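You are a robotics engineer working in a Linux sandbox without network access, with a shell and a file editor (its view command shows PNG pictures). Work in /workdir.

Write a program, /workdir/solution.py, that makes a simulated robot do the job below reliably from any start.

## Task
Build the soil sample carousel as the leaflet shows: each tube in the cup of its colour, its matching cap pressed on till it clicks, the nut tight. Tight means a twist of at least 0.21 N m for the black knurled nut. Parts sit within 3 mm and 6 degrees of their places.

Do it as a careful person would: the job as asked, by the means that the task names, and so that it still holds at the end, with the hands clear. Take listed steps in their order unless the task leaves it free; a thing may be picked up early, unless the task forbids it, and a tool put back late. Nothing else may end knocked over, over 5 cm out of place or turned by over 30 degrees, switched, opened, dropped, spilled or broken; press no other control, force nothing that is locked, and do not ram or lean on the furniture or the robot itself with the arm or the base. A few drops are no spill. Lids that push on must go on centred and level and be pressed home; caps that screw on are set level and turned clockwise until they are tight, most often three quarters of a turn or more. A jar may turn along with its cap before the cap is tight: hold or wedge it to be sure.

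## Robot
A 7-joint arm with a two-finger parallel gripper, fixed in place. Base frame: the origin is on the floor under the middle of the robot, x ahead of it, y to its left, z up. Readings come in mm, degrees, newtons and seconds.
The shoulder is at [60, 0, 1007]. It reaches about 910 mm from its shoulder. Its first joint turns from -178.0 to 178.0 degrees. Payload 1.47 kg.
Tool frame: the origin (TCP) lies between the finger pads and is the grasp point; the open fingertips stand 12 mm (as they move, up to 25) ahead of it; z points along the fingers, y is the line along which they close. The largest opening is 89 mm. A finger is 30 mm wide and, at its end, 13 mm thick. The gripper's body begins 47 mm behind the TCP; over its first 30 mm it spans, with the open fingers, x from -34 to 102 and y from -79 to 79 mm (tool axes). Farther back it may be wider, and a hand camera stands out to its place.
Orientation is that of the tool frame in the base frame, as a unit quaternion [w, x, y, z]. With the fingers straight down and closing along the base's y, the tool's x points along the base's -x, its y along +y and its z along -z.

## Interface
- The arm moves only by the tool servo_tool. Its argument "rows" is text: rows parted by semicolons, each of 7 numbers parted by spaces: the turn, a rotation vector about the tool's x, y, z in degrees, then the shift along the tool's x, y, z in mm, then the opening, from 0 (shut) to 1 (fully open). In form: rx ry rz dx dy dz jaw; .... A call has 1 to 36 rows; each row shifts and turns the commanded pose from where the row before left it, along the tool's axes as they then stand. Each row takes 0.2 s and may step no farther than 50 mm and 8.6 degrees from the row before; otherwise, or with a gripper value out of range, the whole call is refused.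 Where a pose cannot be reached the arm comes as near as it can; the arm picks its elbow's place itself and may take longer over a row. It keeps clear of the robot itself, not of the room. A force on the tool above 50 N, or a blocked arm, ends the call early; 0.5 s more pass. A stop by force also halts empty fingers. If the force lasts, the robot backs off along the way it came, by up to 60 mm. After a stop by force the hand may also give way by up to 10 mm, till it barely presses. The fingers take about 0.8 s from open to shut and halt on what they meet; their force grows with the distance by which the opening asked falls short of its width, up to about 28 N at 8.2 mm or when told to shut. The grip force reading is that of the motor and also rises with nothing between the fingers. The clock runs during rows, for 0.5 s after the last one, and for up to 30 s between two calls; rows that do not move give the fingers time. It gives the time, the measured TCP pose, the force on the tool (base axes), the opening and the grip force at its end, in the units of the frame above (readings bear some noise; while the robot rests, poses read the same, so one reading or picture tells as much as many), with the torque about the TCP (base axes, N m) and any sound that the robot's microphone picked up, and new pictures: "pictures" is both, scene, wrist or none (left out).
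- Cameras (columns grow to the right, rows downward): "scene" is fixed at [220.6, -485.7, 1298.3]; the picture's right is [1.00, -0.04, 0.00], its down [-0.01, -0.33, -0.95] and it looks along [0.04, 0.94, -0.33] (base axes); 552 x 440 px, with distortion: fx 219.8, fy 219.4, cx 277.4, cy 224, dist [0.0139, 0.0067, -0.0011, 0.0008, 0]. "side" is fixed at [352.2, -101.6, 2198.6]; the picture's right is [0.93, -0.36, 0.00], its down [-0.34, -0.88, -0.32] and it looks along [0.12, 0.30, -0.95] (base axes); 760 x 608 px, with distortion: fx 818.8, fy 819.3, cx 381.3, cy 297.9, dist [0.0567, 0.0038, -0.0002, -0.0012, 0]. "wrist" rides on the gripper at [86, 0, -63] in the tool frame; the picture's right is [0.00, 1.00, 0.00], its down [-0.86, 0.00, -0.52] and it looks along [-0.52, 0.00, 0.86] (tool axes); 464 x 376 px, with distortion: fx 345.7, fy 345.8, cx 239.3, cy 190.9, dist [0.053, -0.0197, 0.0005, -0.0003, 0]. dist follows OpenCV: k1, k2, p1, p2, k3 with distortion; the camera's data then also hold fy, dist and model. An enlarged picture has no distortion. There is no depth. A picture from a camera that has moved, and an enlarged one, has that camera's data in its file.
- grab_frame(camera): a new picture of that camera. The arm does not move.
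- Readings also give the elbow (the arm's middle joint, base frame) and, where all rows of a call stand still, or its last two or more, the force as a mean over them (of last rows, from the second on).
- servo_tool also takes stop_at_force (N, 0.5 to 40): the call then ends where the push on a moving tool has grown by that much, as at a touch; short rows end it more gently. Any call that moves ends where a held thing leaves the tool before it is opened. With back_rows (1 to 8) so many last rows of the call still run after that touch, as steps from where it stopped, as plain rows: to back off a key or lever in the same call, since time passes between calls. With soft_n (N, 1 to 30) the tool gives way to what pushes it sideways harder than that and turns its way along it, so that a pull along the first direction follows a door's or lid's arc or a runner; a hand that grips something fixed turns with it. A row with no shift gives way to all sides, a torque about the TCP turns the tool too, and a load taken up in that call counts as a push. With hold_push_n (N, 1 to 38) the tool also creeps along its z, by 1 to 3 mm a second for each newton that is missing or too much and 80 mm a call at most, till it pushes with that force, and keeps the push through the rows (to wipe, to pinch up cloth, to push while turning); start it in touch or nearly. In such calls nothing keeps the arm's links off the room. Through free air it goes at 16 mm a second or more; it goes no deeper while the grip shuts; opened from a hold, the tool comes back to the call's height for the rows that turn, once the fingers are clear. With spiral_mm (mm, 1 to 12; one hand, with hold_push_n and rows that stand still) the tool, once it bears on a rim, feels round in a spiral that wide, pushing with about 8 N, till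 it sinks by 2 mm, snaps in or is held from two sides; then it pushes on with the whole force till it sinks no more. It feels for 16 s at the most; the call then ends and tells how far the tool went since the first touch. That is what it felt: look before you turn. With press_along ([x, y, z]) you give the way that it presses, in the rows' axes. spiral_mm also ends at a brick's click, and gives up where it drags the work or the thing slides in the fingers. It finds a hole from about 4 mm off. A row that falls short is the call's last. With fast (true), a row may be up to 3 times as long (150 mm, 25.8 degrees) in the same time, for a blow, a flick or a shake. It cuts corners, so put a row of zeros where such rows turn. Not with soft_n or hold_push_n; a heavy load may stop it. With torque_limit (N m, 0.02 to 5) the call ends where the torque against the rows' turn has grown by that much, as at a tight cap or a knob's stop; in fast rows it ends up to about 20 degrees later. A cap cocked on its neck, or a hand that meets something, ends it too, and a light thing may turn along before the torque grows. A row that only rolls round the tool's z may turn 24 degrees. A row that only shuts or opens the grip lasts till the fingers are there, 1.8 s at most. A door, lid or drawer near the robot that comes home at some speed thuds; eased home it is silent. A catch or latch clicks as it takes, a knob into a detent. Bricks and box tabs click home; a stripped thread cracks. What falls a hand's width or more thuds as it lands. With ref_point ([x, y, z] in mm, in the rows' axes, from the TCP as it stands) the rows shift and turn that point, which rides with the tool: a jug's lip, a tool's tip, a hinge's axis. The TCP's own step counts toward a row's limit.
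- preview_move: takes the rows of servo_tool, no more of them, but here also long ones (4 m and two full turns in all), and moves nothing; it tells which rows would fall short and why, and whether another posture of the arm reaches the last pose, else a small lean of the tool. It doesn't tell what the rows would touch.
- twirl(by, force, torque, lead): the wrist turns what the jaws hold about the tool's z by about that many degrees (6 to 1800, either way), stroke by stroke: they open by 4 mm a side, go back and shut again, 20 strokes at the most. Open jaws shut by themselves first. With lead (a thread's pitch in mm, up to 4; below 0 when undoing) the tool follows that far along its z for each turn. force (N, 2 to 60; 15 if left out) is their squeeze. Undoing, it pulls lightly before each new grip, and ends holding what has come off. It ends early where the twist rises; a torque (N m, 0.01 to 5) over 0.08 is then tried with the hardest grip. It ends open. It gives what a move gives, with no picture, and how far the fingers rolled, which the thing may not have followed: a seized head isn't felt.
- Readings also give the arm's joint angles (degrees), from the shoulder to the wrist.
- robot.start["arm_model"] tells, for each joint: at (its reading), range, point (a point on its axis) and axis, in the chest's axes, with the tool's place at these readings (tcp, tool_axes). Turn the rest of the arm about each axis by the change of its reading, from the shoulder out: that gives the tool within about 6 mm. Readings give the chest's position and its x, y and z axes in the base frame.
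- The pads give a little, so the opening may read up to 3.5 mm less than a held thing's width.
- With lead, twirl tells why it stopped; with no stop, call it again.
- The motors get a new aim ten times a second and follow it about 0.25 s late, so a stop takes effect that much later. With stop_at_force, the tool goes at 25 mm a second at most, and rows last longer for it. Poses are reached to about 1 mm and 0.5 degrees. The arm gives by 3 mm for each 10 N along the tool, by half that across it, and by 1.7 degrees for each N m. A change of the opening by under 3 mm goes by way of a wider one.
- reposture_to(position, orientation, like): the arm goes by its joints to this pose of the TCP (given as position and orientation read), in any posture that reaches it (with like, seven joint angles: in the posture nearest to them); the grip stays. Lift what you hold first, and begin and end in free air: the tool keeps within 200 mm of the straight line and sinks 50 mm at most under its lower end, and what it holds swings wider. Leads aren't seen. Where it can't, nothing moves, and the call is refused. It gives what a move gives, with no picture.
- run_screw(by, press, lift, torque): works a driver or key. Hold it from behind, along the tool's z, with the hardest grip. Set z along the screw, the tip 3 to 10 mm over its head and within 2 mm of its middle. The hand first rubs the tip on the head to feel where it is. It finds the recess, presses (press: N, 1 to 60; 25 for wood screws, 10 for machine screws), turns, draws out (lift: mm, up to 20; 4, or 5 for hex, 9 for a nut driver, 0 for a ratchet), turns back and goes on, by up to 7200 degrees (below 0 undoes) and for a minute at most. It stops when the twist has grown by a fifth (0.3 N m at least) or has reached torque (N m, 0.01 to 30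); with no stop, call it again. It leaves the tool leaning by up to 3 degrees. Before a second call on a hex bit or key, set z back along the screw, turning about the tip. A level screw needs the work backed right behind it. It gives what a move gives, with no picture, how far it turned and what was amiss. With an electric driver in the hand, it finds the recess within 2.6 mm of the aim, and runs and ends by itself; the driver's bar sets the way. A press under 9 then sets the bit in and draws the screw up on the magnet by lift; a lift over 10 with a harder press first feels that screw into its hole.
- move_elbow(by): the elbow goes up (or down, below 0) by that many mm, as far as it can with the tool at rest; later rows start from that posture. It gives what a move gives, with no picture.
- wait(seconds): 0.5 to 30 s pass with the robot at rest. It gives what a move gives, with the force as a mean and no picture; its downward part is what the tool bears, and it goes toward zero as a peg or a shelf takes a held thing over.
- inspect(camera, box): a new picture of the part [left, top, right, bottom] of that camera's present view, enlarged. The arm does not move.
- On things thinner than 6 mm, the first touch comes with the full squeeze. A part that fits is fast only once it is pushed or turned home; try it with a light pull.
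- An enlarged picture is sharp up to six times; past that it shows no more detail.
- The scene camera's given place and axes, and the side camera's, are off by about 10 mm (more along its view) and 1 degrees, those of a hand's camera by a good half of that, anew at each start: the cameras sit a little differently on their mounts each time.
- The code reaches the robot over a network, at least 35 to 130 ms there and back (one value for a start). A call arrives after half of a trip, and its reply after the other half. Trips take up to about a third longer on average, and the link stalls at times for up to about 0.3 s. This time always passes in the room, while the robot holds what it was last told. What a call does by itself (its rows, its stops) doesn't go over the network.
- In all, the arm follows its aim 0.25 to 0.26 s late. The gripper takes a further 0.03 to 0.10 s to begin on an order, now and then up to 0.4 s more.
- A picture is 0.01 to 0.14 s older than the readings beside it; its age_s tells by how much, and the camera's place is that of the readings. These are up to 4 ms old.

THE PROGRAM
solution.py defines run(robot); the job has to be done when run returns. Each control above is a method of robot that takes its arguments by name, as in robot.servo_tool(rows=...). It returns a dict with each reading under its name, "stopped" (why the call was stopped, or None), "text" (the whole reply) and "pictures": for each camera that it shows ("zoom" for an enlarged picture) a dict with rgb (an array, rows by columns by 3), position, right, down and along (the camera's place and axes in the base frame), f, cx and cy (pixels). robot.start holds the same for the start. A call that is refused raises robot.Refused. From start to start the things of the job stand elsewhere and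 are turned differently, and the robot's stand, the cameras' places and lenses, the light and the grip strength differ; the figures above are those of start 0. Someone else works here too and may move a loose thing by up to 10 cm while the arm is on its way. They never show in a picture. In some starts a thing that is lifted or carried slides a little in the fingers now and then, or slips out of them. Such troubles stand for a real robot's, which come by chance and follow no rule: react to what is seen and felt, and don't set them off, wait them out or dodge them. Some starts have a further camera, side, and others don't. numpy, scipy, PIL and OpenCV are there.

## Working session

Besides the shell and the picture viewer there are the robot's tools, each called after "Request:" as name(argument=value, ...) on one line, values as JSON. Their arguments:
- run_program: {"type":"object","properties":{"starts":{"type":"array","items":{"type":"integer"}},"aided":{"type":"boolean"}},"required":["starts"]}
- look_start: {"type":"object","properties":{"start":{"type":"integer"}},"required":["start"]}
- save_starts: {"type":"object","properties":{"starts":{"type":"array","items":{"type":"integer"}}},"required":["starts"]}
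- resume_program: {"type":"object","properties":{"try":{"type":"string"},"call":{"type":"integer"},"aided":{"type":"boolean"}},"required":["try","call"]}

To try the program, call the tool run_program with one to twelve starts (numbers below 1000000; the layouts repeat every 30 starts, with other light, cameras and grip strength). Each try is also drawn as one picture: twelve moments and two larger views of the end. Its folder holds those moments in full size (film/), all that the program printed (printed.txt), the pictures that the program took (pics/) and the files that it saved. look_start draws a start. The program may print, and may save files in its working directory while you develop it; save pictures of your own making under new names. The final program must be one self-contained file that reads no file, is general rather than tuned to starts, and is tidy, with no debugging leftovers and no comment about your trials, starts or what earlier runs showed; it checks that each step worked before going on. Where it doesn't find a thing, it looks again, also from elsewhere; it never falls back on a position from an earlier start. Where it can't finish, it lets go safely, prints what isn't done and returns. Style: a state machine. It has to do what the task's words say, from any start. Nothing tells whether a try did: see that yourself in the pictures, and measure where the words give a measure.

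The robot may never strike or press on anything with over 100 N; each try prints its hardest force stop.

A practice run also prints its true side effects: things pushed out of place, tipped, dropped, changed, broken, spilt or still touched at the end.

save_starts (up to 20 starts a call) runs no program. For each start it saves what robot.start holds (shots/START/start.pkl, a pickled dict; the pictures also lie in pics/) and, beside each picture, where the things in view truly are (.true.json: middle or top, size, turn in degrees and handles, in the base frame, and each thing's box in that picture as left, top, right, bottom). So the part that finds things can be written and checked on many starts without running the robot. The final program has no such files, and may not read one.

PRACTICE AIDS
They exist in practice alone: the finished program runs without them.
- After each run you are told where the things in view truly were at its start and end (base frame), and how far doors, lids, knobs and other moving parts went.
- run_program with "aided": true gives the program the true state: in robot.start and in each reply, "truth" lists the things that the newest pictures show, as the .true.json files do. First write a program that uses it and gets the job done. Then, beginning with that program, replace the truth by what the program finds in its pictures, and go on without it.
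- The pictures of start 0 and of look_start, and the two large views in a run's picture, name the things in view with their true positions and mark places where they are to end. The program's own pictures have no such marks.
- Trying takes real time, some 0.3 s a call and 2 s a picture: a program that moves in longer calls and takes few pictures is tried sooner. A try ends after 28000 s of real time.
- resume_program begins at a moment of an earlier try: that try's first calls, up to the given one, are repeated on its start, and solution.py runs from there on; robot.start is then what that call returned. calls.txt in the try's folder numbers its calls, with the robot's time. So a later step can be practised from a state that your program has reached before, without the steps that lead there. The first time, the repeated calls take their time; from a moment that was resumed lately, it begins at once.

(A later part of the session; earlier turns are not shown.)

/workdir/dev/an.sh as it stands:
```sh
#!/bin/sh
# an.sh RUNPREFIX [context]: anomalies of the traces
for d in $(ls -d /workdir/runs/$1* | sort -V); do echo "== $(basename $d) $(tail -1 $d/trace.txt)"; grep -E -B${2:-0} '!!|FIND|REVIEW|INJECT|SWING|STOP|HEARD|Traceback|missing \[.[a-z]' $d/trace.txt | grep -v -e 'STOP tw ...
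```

Request:
run_program(starts=[60,61,64,66,67,68,70,71,72,73,76,79], aided=true)

```text
start 60: the program ran to its end; ended at 1165 s after 658 calls; force stops 0; side effects: none; picture: runs/019_start60/film.png
truly, at the start (base frame, mm): brass collar middle [499.0, 246.0, 744.0], turned -73.0 degrees; white cup plate middle [386.0, 595.0, 762.0], turned -112.0 degrees; grey guide plate middle [694.0, 337.0, 761.0], turned -124.0 degrees; orange star keeper middle [853.0, 243.0, 750.0], turned -142.0 degrees; red sample tube middle [403.0, 271.0, 777.0], turned -142.0 degrees; yellow sample tube middle [520.0, 358.0, 783.0], turned 5.0 degrees; green sample tube middle [248.0, 646.0, 777.0], turned -167.0 degrees; blue sample tube middle [213.0, 610.0, 777.0], turned -71.0 degrees; purple sample tube middle [385.0, 344.0, 777.0], turned 92.0 degrees; red tube cap middle [545.0, 559.0, 747.0], turned -15.0 degrees; yellow tube cap middle [646.0, 467.0, 747.0], turned -116.0 degrees; green tube cap middle [708.0, 33.0, 747.0], turned -120.0 degrees; blue tube cap middle [615.0, 235.0, 747.0], turned 176.0 degrees; purple tube cap middle [563.0, 299.0, 747.0], turned -3.0 degrees; black knurled nut middle [555.0, 139.0, 750.0], turned 157.0 degrees
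truly, at the end (base frame, mm): brass collar middle [502.0, 403.0, 796.0], turned -66.0 degrees; white cup plate middle [502.0, 403.0, 823.0], turned -46.0 degrees; grey guide plate middle [502.0, 403.0, 866.0], turned -47.0 degrees; orange star keeper middle [499.0, 400.0, 897.0], turned -46.0 degrees; red sample tube middle [469.0, 371.0, 842.0], turned -153.0 degrees; yellow sample tube middle [522.0, 361.0, 842.0], turned 15.0 degrees; green sample tube middle [547.0, 409.0, 842.0], turned 143.0 degrees; blue sample tube middle [511.0, 448.0, 842.0], turned -172.0 degrees; purple sample tube middle [461.0, 424.0, 842.0], turned 63.0 degrees; red tube cap middle [469.0, 371.0, 879.0], turned -175.0 degrees; yellow tube cap middle [522.0, 361.0, 879.0], turned 53.0 degrees; green tube cap middle [547.0, 409.0, 879.0], turned 9.0 degrees; blue tube cap middle [511.0, 448.0, 879.0], turned -174.0 degrees; purple tube cap middle [461.0, 424.0, 879.0], turned 176.0 degrees; black knurled nut middle [502.0, 403.0, 917.0], turned 176.0 degrees; carousel leaflet middle [771.0, 589.0, 873.0], turned -38.0 degrees
The carousel is built.

start 61: the program ran to its end; ended at 939 s after 543 calls; force stops 0; side effects: none; picture: runs/019_start61/film.png
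truly, at the start (base frame, mm): brass collar middle [442.0, 269.0, 744.0], turned 173.0 degrees; white cup plate middle [229.0, 636.0, 762.0], turned -80.0 degrees; grey guide plate middle [583.0, 295.0, 761.0], turned 134.0 degrees; orange star keeper middle [607.0, 47.0, 750.0], turned 19.0 degrees; red sample tube middle [216.0, 457.0, 777.0], turned 53.0 degrees; yellow sample tube middle [477.0, 415.0, 777.0], turned -152.0 degrees; green sample tube middle [238.0, 388.0, 777.0], turned -179.0 degrees; blue sample tube middle [324.0, 279.0, 777.0], turned -9.0 degrees; purple sample tube middle [316.0, 475.0, 777.0], turned 52.0 degrees; red tube cap middle [391.0, 234.0, 747.0], turned -94.0 degrees; yellow tube cap middle [449.0, 160.0, 747.0], turned -8.0 degrees; green tube cap middle [519.0, 117.0, 747.0], turned -100.0 degrees; blue tube cap middle [381.0, 521.0, 747.0], turned -158.0 degrees; purple tube cap middle [240.0, 295.0, 747.0], turned -88.0 degrees; black knurled nut middle [662.0, 144.0, 750.0], turned 111.0 degrees
truly, at the end (base frame, mm): brass collar middle [396.0, 368.0, 796.0], turned -177.0 degrees; white cup plate middle [396.0, 368.0, 823.0], turned -46.0 degrees; grey guide plate middle [396.0, 368.0, 866.0], turned -46.0 degrees; orange star keeper middle [393.0, 365.0, 897.0], turned -45.0 degrees; red sample tube middle [364.0, 335.0, 842.0], turned 42.0 degrees; yellow sample tube middle [416.0, 326.0, 842.0], turned 116.0 degrees; green sample tube middle [442.0, 374.0, 842.0], turned 1.0 degrees; blue sample tube middle [404.0, 413.0, 842.0], turned 31.0 degrees; purple sample tube middle [355.0, 389.0, 842.0], turned 102.0 degrees; red tube cap middle [364.0, 335.0, 879.0], turned 76.0 degrees; yellow tube cap middle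 [416.0, 326.0, 879.0], turned 61.0 degrees; green tube cap middle [442.0, 374.0, 879.0], turned 69.0 degrees; blue tube cap middle [404.0, 413.0, 879.0], turned -179.0 degrees; purple tube cap middle [355.0, 389.0, 879.0], turned 152.0 degrees; black knurled nut middle [396.0, 368.0, 917.0], turned 124.0 degrees; carousel leaflet middle [632.0, 595.0, 873.0], turned -55.0 degrees
grasp: the fingers did not close on the guide plate
The carousel is built.

start 64: the program ran to its end; ended at 1030 s after 610 calls; force stops 0; side effects: none; picture: runs/019_start64/film.png
truly, at the start (base frame, mm): brass collar middle [632.0, 77.0, 744.0], turned 159.0 degrees; white cup plate middle [402.0, 618.0, 762.0], turned 124.0 degrees; grey guide plate middle [639.0, 378.0, 761.0], turned 98.0 degrees; orange star keeper middle [686.0, 171.0, 750.0], turned -40.0 degrees; red sample tube middle [14.0, 648.0, 777.0], turned 1.0 degrees; yellow sample tube middle [359.0, 478.0, 777.0], turned -76.0 degrees; green sample tube middle [104.0, 685.0, 777.0], turned -64.0 degrees; blue sample tube middle [228.0, 595.0, 777.0], turned 22.0 degrees; purple sample tube middle [327.0, 785.0, 777.0], turned 81.0 degrees; red tube cap middle [345.0, 339.0, 747.0], turned -130.0 degrees; yellow tube cap middle [558.0, 225.0, 747.0], turned -44.0 degrees; green tube cap middle [789.0, 230.0, 747.0], turned -155.0 degrees; blue tube cap middle [256.0, 531.0, 747.0], turned -56.0 degrees; purple tube cap middle [432.0, 300.0, 747.0], turned 24.0 degrees; black knurled nut middle [468.0, 222.0, 750.0], turned -44.0 degrees
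truly, at the end (base frame, mm): brass collar middle [466.0, 438.0, 796.0], turned -167.0 degrees; white cup plate middle [467.0, 438.0, 823.0], turned -46.0 degrees; grey guide plate middle [467.0, 439.0, 866.0], turned -46.0 degrees; orange star keeper middle [464.0, 435.0, 897.0], turned -45.0 degrees; red sample tube middle [434.0, 406.0, 842.0], turned -11.0 degrees; yellow sample tube middle [487.0, 397.0, 842.0], turned -77.0 degrees; green sample tube middle [512.0, 445.0, 842.0], turned -93.0 degrees; blue sample tube middle [475.0, 484.0, 842.0], turned -80.0 degrees; purple sample tube middle [427.0, 460.0, 842.0], turned -40.0 degrees; red tube cap middle [434.0, 406.0, 879.0], turned 128.0 degrees; yellow tube cap middle [487.0, 397.0, 879.0], turned 14.0 degrees; green tube cap middle [512.0, 445.0, 879.0], turned -125.0 degrees; blue tube cap middle [475.0, 484.0, 879.0], turned -7.0 degrees; purple tube cap middle [427.0, 460.0, 879.0], turned -65.0 degrees; black knurled nut middle [467.0, 438.0, 917.0], turned -37.0 degrees; carousel leaflet middle [750.0, 558.0, 873.0], turned -46.0 degrees
grasp: the fingers did not close on the guide plate
The carousel is built.

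start 66: the program ran to its end; ended at 1204 s after 696 calls; force stops 0; side effects: none; picture: runs/019_start66/film.png
truly, at the start (base frame, mm): brass collar middle [623.0, 17.0, 744.0], turned -58.0 degrees; white cup plate middle [316.0, 510.0, 762.0], turned -46.0 degrees; grey guide plate middle [621.0, 287.0, 761.0], turned -51.0 degrees; orange star keeper middle [660.0, 112.0, 750.0], turned -60.0 degrees; red sample tube middle [348.0, 329.0, 753.0], turned -134.0 degrees; yellow sample tube middle [454.0, 521.0, 777.0], turned 29.0 degrees; green sample tube middle [363.0, 383.0, 777.0], turned 75.0 degrees; blue sample tube middle [351.0, 660.0, 777.0], turned -61.0 degrees; purple sample tube middle [413.0, 298.0, 777.0], turned 147.0 degrees; red tube cap middle [515.0, 113.0, 747.0], turned 13.0 degrees; yellow tube cap middle [459.0, 228.0, 747.0], turned 51.0 degrees; green tube cap middle [734.0, 191.0, 747.0], turned 95.0 degrees; blue tube cap middle [377.0, 243.0, 747.0], turned -7.0 degrees; purple tube cap middle [514.0, 248.0, 747.0], turned -48.0 degrees; black knurled nut middle [505.0, 473.0, 750.0], turned 149.0 degrees
truly, at the end (base frame, mm): brass collar middle [467.0, 368.0, 796.0], turned 0.0 degrees; white cup plate middle [467.0, 368.0, 823.0], turned -44.0 degrees; grey guide plate middle [467.0, 368.0, 866.0], turned -44.0 degrees; orange star keeper middle [464.0, 365.0, 897.0], turned -45.0 degrees; red sample tube middle [434.0, 334.0, 842.0], turned -107.0 degrees; yellow sample tube middle [488.0, 326.0, 842.0], turned 42.0 degrees; green sample tube middle [512.0, 375.0, 842.0], turned -94.0 degrees; blue sample tube middle [473.0, 412.0, 842.0], turned -54.0 degrees; purple sample tube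 middle [426.0, 388.0, 842.0], turned 58.0 degrees; red tube cap middle [434.0, 334.0, 879.0], turned -137.0 degrees; yellow tube cap middle [489.0, 326.0, 879.0], turned 82.0 degrees; green tube cap middle [512.0, 375.0, 879.0], turned -125.0 degrees; blue tube cap middle [473.0, 412.0, 879.0], turned -98.0 degrees; purple tube cap middle [426.0, 388.0, 879.0], turned 108.0 degrees; black knurled nut middle [467.0, 368.0, 917.0], turned -141.0 degrees; carousel leaflet middle [697.0, 550.0, 873.0], turned -29.0 degrees
grasp: the fingers did not get down to the red tube
set_down: the red tube slipped out of the fingers
the purple tube is no longer where it was
The carousel is built.

start 67: the program ran to its end; ended at 1220 s after 704 calls; force stops 0; side effects: none; picture: runs/019_start67/film.png
truly, at the start (base frame, mm): brass collar middle [492.0, 252.0, 744.0], turned -105.0 degrees; white cup plate middle [338.0, 608.0, 762.0], turned -109.0 degrees; grey guide plate middle [597.0, 309.0, 761.0], turned 138.0 degrees; orange star keeper middle [653.0, 115.0, 750.0], turned 31.0 degrees; red sample tube middle [182.0, 690.0, 777.0], turned -22.0 degrees; yellow sample tube middle [356.0, 254.0, 777.0], turned -69.0 degrees; green sample tube middle [205.0, 544.0, 777.0], turned -18.0 degrees; blue sample tube middle [323.0, 313.0, 777.0], turned 111.0 degrees; purple sample tube middle [306.0, 415.0, 777.0], turned 57.0 degrees; red tube cap middle [572.0, 437.0, 747.0], turned -115.0 degrees; yellow tube cap middle [422.0, 231.0, 747.0], turned 133.0 degrees; green tube cap middle [760.0, 245.0, 747.0], turned 153.0 degrees; blue tube cap middle [448.0, 294.0, 747.0], turned 61.0 degrees; purple tube cap middle [465.0, 156.0, 747.0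], turned 96.0 degrees; black knurled nut middle [517.0, 120.0, 750.0], turned 32.0 degrees
truly, at the end (base frame, mm): brass collar middle [431.0, 403.0, 796.0], turned -59.0 degrees; white cup plate middle [432.0, 403.0, 823.0], turned -45.0 degrees; grey guide plate middle [432.0, 403.0, 866.0], turned -46.0 degrees; orange star keeper middle [429.0, 400.0, 897.0], turned -45.0 degrees; red sample tube middle [399.0, 371.0, 842.0], turned -172.0 degrees; yellow sample tube middle [452.0, 362.0, 842.0], turned -21.0 degrees; green sample tube middle [477.0, 410.0, 842.0], turned 172.0 degrees; blue sample tube middle [440.0, 448.0, 842.0], turned 54.0 degrees; purple sample tube middle [391.0, 424.0, 842.0], turned 28.0 degrees; red tube cap middle [399.0, 371.0, 879.0], turned -105.0 degrees; yellow tube cap middle [452.0, 362.0, 879.0], turned -118.0 degrees; green tube cap middle [477.0, 410.0, 879.0], turned 162.0 degrees; blue tube cap middle [440.0, 448.0, 879.0], turned -118.0 degrees; purple tube cap middle [391.0, 424.0, 879.0], turned -24.0 degrees; black knurled nut middle [431.0, 403.0, 917.0], turned 52.0 degrees; carousel leaflet middle [628.0, 646.0, 873.0], turned -50.0 degrees
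carry: the cup plate slipped out of the fingers
carry: the red tube slipped out of the fingers
carry: the blue cap slipped out of the fingers
The carousel is built.

start 68: the program ran to its end; ended at 1157 s after 654 calls; force stops 0; side effects: none; picture: runs/019_start68/film.png
truly, at the start (base frame, mm): brass collar middle [646.0, 70.0, 744.0], turned 34.0 degrees; white cup plate middle [444.0, 432.0, 762.0], turned 47.0 degrees; grey guide plate middle [713.0, 256.0, 761.0], turned 133.0 degrees; orange star keeper middle [810.0, 28.0, 750.0], turned -28.0 degrees; red sample tube middle [551.0, 251.0, 783.0], turned 133.0 degrees; yellow sample tube middle [332.0, 390.0, 777.0], turned 12.0 degrees; green sample tube middle [294.0, 469.0, 777.0], turned -94.0 degrees; blue sample tube middle [604.0, 351.0, 777.0], turned -6.0 degrees; purple sample tube middle [428.0, 269.0, 753.0], turned -124.0 degrees; red tube cap middle [352.0, 233.0, 747.0], turned -110.0 degrees; yellow tube cap middle [598.0, 21.0, 747.0], turned -141.0 degrees; green tube cap middle [547.0, 59.0, 747.0], turned -69.0 degrees; blue tube cap middle [465.0, 168.0, 747.0], turned -40.0 degrees; purple tube cap middle [652.0, 166.0, 747.0], turned 107.0 degrees; black knurled nut middle [628.0, -21.0, 750.0], turned 138.0 degrees
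truly, at the end (base frame, mm): brass collar middle [537.0, 297.0, 796.0], turned 42.0 degrees; white cup plate middle [538.0, 297.0, 823.0], turned -44.0 degrees; grey guide plate middle [538.0, 297.0, 866.0], turned -44.0 degrees; orange star keeper middle [534.0, 294.0, 897.0], turned -45.0 degrees; red sample tube middle [506.0, 264.0, 842.0], turned 154.0 degrees; yellow sample tube middle [560.0, 256.0, 842.0], turned 132.0 degrees; green sample tube middle [583.0, 305.0, 842.0], turned 97.0 degrees; blue sample tube middle [544.0, 342.0, 842.0], turned 102.0 degrees; purple sample tube middle [496.0, 317.0, 842.0], turned 62.0 degrees; red tube cap middle [506.0, 264.0, 879.0], turned -101.0 degrees; yellow tube cap middle [560.0, 256.0, 879.0], turned -130.0 degrees; green tube cap middle [583.0, 305.0, 879.0], turned 83.0 degrees; blue tube cap middle [544.0, 342.0, 879.0], turned 29.0 degrees; purple tube cap middle [496.0, 317.0, 879.0], turned 18.0 degrees; black knurled nut middle [537.0, 297.0, 917.0], turned 150.0 degrees; carousel leaflet middle [701.0, 550.0, 873.0], turned -42.0 degrees
grasp: the fingers did not close on the purple tube
The carousel is built.

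start 70: the program ran to its end; ended at 980 s after 586 calls; force stops 0; side effects: none; picture: runs/019_start70/film.png
truly, at the start (base frame, mm): brass collar middle [408.0, 321.0, 744.0], turned -154.0 degrees; white cup plate middle [345.0, 642.0, 762.0], turned 170.0 degrees; grey guide plate middle [630.0, 289.0, 761.0], turned -125.0 degrees; orange star keeper middle [781.0, 79.0, 750.0], turned -48.0 degrees; red sample tube middle [110.0, 622.0, 777.0], turned -142.0 degrees; yellow sample tube middle [200.0, 460.0, 777.0], turned -139.0 degrees; green sample tube middle [134.0, 526.0, 777.0], turned -107.0 degrees; blue sample tube middle [488.0, 529.0, 777.0], turned -153.0 degrees; purple sample tube middle [404.0, 473.0, 777.0], turned -23.0 degrees; red tube cap middle [492.0, 241.0, 747.0], turned -59.0 degrees; yellow tube cap middle [527.0, 182.0, 747.0], turned -97.0 degrees; green tube cap middle [675.0, 112.0, 747.0], turned -71.0 degrees; blue tube cap middle [328.0, 316.0, 747.0], turned 54.0 degrees; purple tube cap middle [465.0, 584.0, 747.0], turned -134.0 degrees; black knurled nut middle [697.0, 184.0, 750.0], turned 108.0 degrees
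truly, at the end (base frame, mm): brass collar middle [502.0, 403.0, 796.0], turned 167.0 degrees; white cup plate middle [502.0, 403.0, 823.0], turned -46.0 degrees; grey guide plate middle [502.0, 403.0, 866.0], turned -46.0 degrees; orange star keeper middle [499.0, 400.0, 897.0], turned -45.0 degrees; red sample tube middle [469.0, 370.0, 842.0], turned -152.0 degrees; yellow sample tube middle [522.0, 362.0, 842.0], turned -17.0 degrees; green sample tube middle [547.0, 409.0, 842.0], turned 83.0 degrees; blue sample tube middle [510.0, 448.0, 842.0], turned -154.0 degrees; purple sample tube middle [461.0, 424.0, 842.0], turned -3.0 degrees; red tube cap middle [469.0, 370.0, 879.0], turned 131.0 degrees; yellow tube cap middle [522.0, 362.0, 879.0], turned -49.0 degrees; green tube cap middle [547.0, 409.0, 879.0], turned 58.0 degrees; blue tube cap middle [510.0, 448.0, 879.0], turned -35.0 degrees; purple tube cap middle [461.0, 424.0, 879.0], turned -102.0 degrees; black knurled nut middle [502.0, 403.0, 917.0], turned 103.0 degrees; carousel leaflet middle [737.0, 615.0, 873.0], turned -32.0 degrees
grasp: the fingers did not close on the purple cap
set_down: the star slipped out of the fingers
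The carousel is built.

start 71: the program ran to its end; ended at 1222 s after 750 calls; force stops 0; side effects: none; picture: runs/019_start71/film.png
truly, at the start (base frame, mm): brass collar middle [741.0, -102.0, 744.0], turned -53.0 degrees; white cup plate middle [667.0, 125.0, 762.0], turned -88.0 degrees; grey guide plate middle [671.0, -253.0, 761.0], turned -88.0 degrees; orange star keeper middle [598.0, -435.0, 750.0], turned 17.0 degrees; red sample tube middle [570.0, 20.0, 777.0], turned -58.0 degrees; yellow sample tube middle [669.0, 284.0, 777.0], turned -92.0 degrees; green sample tube middle [758.0, 248.0, 777.0], turned -22.0 degrees; blue sample tube middle [709.0, -194.0, 758.0], turned -158.0 degrees; purple sample tube middle [596.0, -46.0, 783.0], turned -21.0 degrees; red tube cap middle [482.0, -427.0, 747.0], turned -48.0 degrees; yellow tube cap middle [478.0, -232.0, 747.0], turned -179.0 degrees; green tube cap middle [562.0, -264.0, 747.0], turned 83.0 degrees; blue tube cap middle [739.0, -13.0, 747.0], turned -153.0 degrees; purple tube cap middle [471.0, -25.0, 747.0], turned -68.0 degrees; black knurled nut middle [537.0, -144.0, 750.0], turned -86.0 degrees
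truly, at the end (base frame, mm): brass collar middle [640.0, -70.0, 796.0], turned -54.0 degrees; white cup plate middle [640.0, -70.0, 823.0], turned -90.0 degrees; grey guide plate middle [640.0, -70.0, 866.0], turned -90.0 degrees; orange star keeper middle [636.0, -69.0, 897.0], turned -90.0 degrees; red sample tube middle [595.0, -70.0, 842.0], turned -129.0 degrees; yellow sample tube middle [626.0, -114.0, 842.0], turned -92.0 degrees; green sample tube middle [677.0, -97.0, 842.0], turned -123.0 degrees; blue sample tube middle [678.0, -43.0, 842.0], turned -166.0 degrees; purple sample tube middle [626.0, -26.0, 842.0], turned 109.0 degrees; red tube cap middle [595.0, -70.0, 879.0], turned 92.0 degrees; yellow tube cap middle [626.0, -114.0, 879.0], turned -119.0 degrees; green tube cap middle [677.0, -97.0, 879.0], turned 158.0 degrees; blue tube cap middle [678.0, -43.0, 879.0], turned -84.0 degrees; purple tube cap middle [626.0, -26.0, 879.0], turned -159.0 degrees; black knurled nut middle [640.0, -70.0, 917.0], turned -116.0 degrees; carousel leaflet middle [924.0, -177.0, 873.0], turned -104.0 degrees
set_down: the blue tube slipped out of the fingers
the green cap is no longer where it was
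grasp: the fingers did not close on the nut
grasp: the guide plate slipped out of the fingers
The carousel is built.

start 72: the program ran to its end; ended at 1626 s after 1107 calls; force stops 0; side effects: sc tube0 on the floor; picture: runs/019_start72/film.png
truly, at the start (base frame, mm): brass collar middle [430.0, 630.0, 744.0], turned 28.0 degrees; white cup plate middle [293.0, 588.0, 762.0], turned 141.0 degrees; grey guide plate middle [585.0, 363.0, 761.0], turned -33.0 degrees; orange star keeper middle [711.0, 234.0, 750.0], turned 85.0 degrees; red sample tube middle [-11.0, 705.0, 777.0], turned 152.0 degrees; yellow sample tube middle [379.0, 510.0, 783.0], turned 45.0 degrees; green sample tube middle [341.0, 715.0, 777.0], turned -149.0 degrees; blue sample tube middle [347.0, 304.0, 777.0], turned -108.0 degrees; purple sample tube middle [47.0, 688.0, 777.0], turned 0.0 degrees; red tube cap middle [512.0, 270.0, 747.0], turned -57.0 degrees; yellow tube cap middle [433.0, 254.0, 747.0], turned -171.0 degrees; green tube cap middle [446.0, 344.0, 747.0], turned -45.0 degrees; blue tube cap middle [139.0, 504.0, 747.0], turned -31.0 degrees; purple tube cap middle [600.0, 165.0, 747.0], turned 97.0 degrees; black knurled nut middle [320.0, 382.0, 750.0], turned 47.0 degrees
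truly, at the end (base frame, mm): brass collar middle [431.0, 473.0, 796.0], turned -132.0 degrees; white cup plate middle [431.0, 474.0, 823.0], turned -45.0 degrees; grey guide plate middle [431.0, 473.0, 866.0], turned -45.0 degrees; orange star keeper middle [711.0, 234.0, 750.0], turned 85.0 degrees; red sample tube middle [-193.0, 405.0, 13.0], turned -35.0 degrees; yellow sample tube middle [452.0, 433.0, 842.0], turned -67.0 degrees; green sample tube middle [477.0, 480.0, 842.0], turned 161.0 degrees; blue sample tube middle [438.0, 518.0, 842.0], turned 155.0 degrees; purple sample tube middle [390.0, 494.0, 842.0], turned 26.0 degrees; red tube cap middle [512.0, 270.0, 747.0], turned -57.0 degrees; yellow tube cap middle [433.0, 254.0, 747.0], turned -171.0 degrees; green tube cap middle [446.0, 344.0, 747.0], turned -45.0 degrees; blue tube cap middle [139.0, 504.0, 747.0], turned -31.0 degrees; purple tube cap middle [600.0, 165.0, 747.0], turned 97.0 degrees; black knurled nut middle [320.0, 382.0, 750.0], turned 47.0 degrees
carry: the cup plate slipped out of the fingers
carry: the purple tube slipped out of the fingers
set_down: the red tube slipped out of the fingers
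giving up: a part cannot be found or taken
Not done: red tube, yellow cap, green cap, blue cap, purple cap, red cap, star, nut

start 73: the program ran to its end; ended at 1015 s after 590 calls; force stops 0; side effects: none; picture: runs/019_start73/film.png
truly, at the start (base frame, mm): brass collar middle [648.0, -122.0, 744.0], turned -21.0 degrees; white cup plate middle [616.0, 168.0, 762.0], turned 28.0 degrees; grey guide plate middle [602.0, -312.0, 761.0], turned -87.0 degrees; orange star keeper middle [456.0, -452.0, 750.0], turned 87.0 degrees; red sample tube middle [480.0, 144.0, 777.0], turned -156.0 degrees; yellow sample tube middle [595.0, -242.0, 758.0], turned -171.0 degrees; green sample tube middle [542.0, 40.0, 777.0], turned -3.0 degrees; blue sample tube middle [441.0, -253.0, 777.0], turned 25.0 degrees; purple sample tube middle [608.0, 26.0, 777.0], turned -24.0 degrees; red tube cap middle [449.0, -19.0, 747.0], turned -110.0 degrees; yellow tube cap middle [501.0, -354.0, 747.0], turned 83.0 degrees; green tube cap middle [404.0, -183.0, 747.0], turned -33.0 degrees; blue tube cap middle [408.0, -115.0, 747.0], turned 106.0 degrees; purple tube cap middle [421.0, -324.0, 747.0], turned 129.0 degrees; black knurled nut middle [667.0, -194.0, 750.0], turned -146.0 degrees
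truly, at the end (base frame, mm): brass collar middle [540.0, -120.0, 796.0], turned 0.0 degrees; white cup plate middle [540.0, -120.0, 823.0], turned -92.0 degrees; grey guide plate middle [540.0, -120.0, 866.0], turned -92.0 degrees; orange star keeper middle [536.0, -119.0, 897.0], turned -91.0 degrees; red sample tube middle [494.0, -119.0, 842.0], turned -169.0 degrees; yellow sample tube middle [524.0, -163.0, 842.0], turned 55.0 degrees; green sample tube middle [576.0, -148.0, 842.0], turned 16.0 degrees; blue sample tube middle [578.0, -94.0, 842.0], turned 93.0 degrees; purple sample tube middle [527.0, -76.0, 842.0], turned -145.0 degrees; red tube cap middle [494.0, -119.0, 879.0], turned -21.0 degrees; yellow tube cap middle [524.0, -163.0, 879.0], turned 141.0 degrees; green tube cap middle [576.0, -148.0, 879.0], turned 145.0 degrees; blue tube cap middle [578.0, -94.0, 879.0], turned -36.0 degrees; purple tube cap middle [527.0, -76.0, 879.0], turned 68.0 degrees; black knurled nut middle [540.0, -120.0, 917.0], turned -173.0 degrees; carousel leaflet middle [845.0, -207.0, 873.0], turned -102.0 degrees
approach: the collar is not where it was
grasp: the fingers did not close on the cup plate
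The carousel is built.

start 76: the program ran to its end; ended at 1130 s after 687 calls; force stops 0; side effects: none; picture: runs/019_start76/film.png
truly, at the start (base frame, mm): brass collar middle [626.0, 79.0, 744.0], turned -113.0 degrees; white cup plate middle [487.0, 286.0, 762.0], turned -85.0 degrees; grey guide plate middle [507.0, -96.0, 761.0], turned 89.0 degrees; orange star keeper middle [455.0, -270.0, 750.0], turned -131.0 degrees; red sample tube middle [398.0, 563.0, 777.0], turned -174.0 degrees; yellow sample tube middle [315.0, 206.0, 777.0], turned -15.0 degrees; green sample tube middle [513.0, 427.0, 777.0], turned 73.0 degrees; blue sample tube middle [292.0, 499.0, 753.0], turned -173.0 degrees; purple sample tube middle [295.0, 428.0, 777.0], turned 104.0 degrees; red tube cap middle [417.0, 172.0, 747.0], turned 21.0 degrees; yellow tube cap middle [367.0, 74.0, 747.0], turned -109.0 degrees; green tube cap middle [345.0, -97.0, 747.0], turned -103.0 degrees; blue tube cap middle [443.0, 392.0, 747.0], turned 169.0 degrees; purple tube cap middle [294.0, 45.0, 747.0], turned -25.0 degrees; black knurled nut middle [336.0, -180.0, 750.0], turned 6.0 degrees
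truly, at the end (base frame, mm): brass collar middle [490.0, 80.0, 796.0], turned -108.0 degrees; white cup plate middle [490.0, 80.0, 823.0], turned -91.0 degrees; grey guide plate middle [490.0, 80.0, 866.0], turned -91.0 degrees; orange star keeper middle [485.0, 80.0, 897.0], turned -91.0 degrees; red sample tube middle [444.0, 81.0, 842.0], turned 156.0 degrees; yellow sample tube middle [475.0, 36.0, 842.0], turned 54.0 degrees; green sample tube middle [526.0, 53.0, 842.0], turned 71.0 degrees; blue sample tube middle [528.0, 106.0, 842.0], turned -56.0 degrees; purple sample tube middle [476.0, 124.0, 842.0], turned 34.0 degrees; red tube cap middle [444.0, 81.0, 879.0], turned 141.0 degrees; yellow tube cap middle [475.0, 36.0, 879.0], turned -119.0 degrees; green tube cap middle [526.0, 53.0, 879.0], turned -65.0 degrees; blue tube cap middle [528.0, 106.0, 879.0], turned 37.0 degrees; purple tube cap middle [476.0, 124.0, 879.0], turned -86.0 degrees; black knurled nut middle [490.0, 80.0, 917.0], turned -67.0 degrees; carousel leaflet middle [805.0, 79.0, 873.0], turned -85.0 degrees
The carousel is built.

start 79: the program ran to its end; ended at 1043 s after 629 calls; force stops 0; side effects: none; picture: runs/019_start79/film.png
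truly, at the start (base frame, mm): brass collar middle [353.0, 528.0, 744.0], turned -179.0 degrees; white cup plate middle [319.0, 707.0, 762.0], turned 124.0 degrees; grey guide plate middle [638.0, 357.0, 761.0], turned -46.0 degrees; orange star keeper middle [717.0, 199.0, 750.0], turned -17.0 degrees; red sample tube middle [537.0, 575.0, 777.0], turned -16.0 degrees; yellow sample tube middle [598.0, 462.0, 777.0], turned 127.0 degrees; green sample tube middle [210.0, 752.0, 777.0], turned -140.0 degrees; blue sample tube middle [271.0, 582.0, 777.0], turned 121.0 degrees; purple sample tube middle [37.0, 624.0, 777.0], turned 13.0 degrees; red tube cap middle [334.0, 377.0, 747.0], turned -43.0 degrees; yellow tube cap middle [445.0, 235.0, 747.0], turned 29.0 degrees; green tube cap middle [392.0, 352.0, 747.0], turned 99.0 degrees; blue tube cap middle [464.0, 304.0, 747.0], turned 91.0 degrees; purple tube cap middle [384.0, 277.0, 747.0], turned -132.0 degrees; black knurled nut middle [552.0, 242.0, 750.0], turned 176.0 degrees
truly, at the end (base frame, mm): brass collar middle [467.0, 439.0, 796.0], turned 152.0 degrees; white cup plate middle [467.0, 439.0, 823.0], turned -45.0 degrees; grey guide plate middle [467.0, 439.0, 866.0], turned -45.0 degrees; orange star keeper middle [464.0, 435.0, 897.0], turned -45.0 degrees; red sample tube middle [435.0, 406.0, 842.0], turned 4.0 degrees; yellow sample tube middle [488.0, 397.0, 842.0], turned -74.0 degrees; green sample tube middle [512.0, 446.0, 842.0], turned -90.0 degrees; blue sample tube middle [474.0, 484.0, 842.0], turned 22.0 degrees; purple sample tube middle [425.0, 459.0, 842.0], turned -16.0 degrees; red tube cap middle [435.0, 406.0, 879.0], turned -143.0 degrees; yellow tube cap middle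 [488.0, 397.0, 879.0], turned 149.0 degrees; green tube cap middle [512.0, 446.0, 879.0], turned 108.0 degrees; blue tube cap middle [474.0, 484.0, 879.0], turned 121.0 degrees; purple tube cap middle [425.0, 459.0, 879.0], turned -152.0 degrees; black knurled nut middle [467.0, 438.0, 917.0], turned 172.0 degrees; carousel leaflet middle [690.0, 629.0, 873.0], turned -49.0 degrees
The carousel is built.
```

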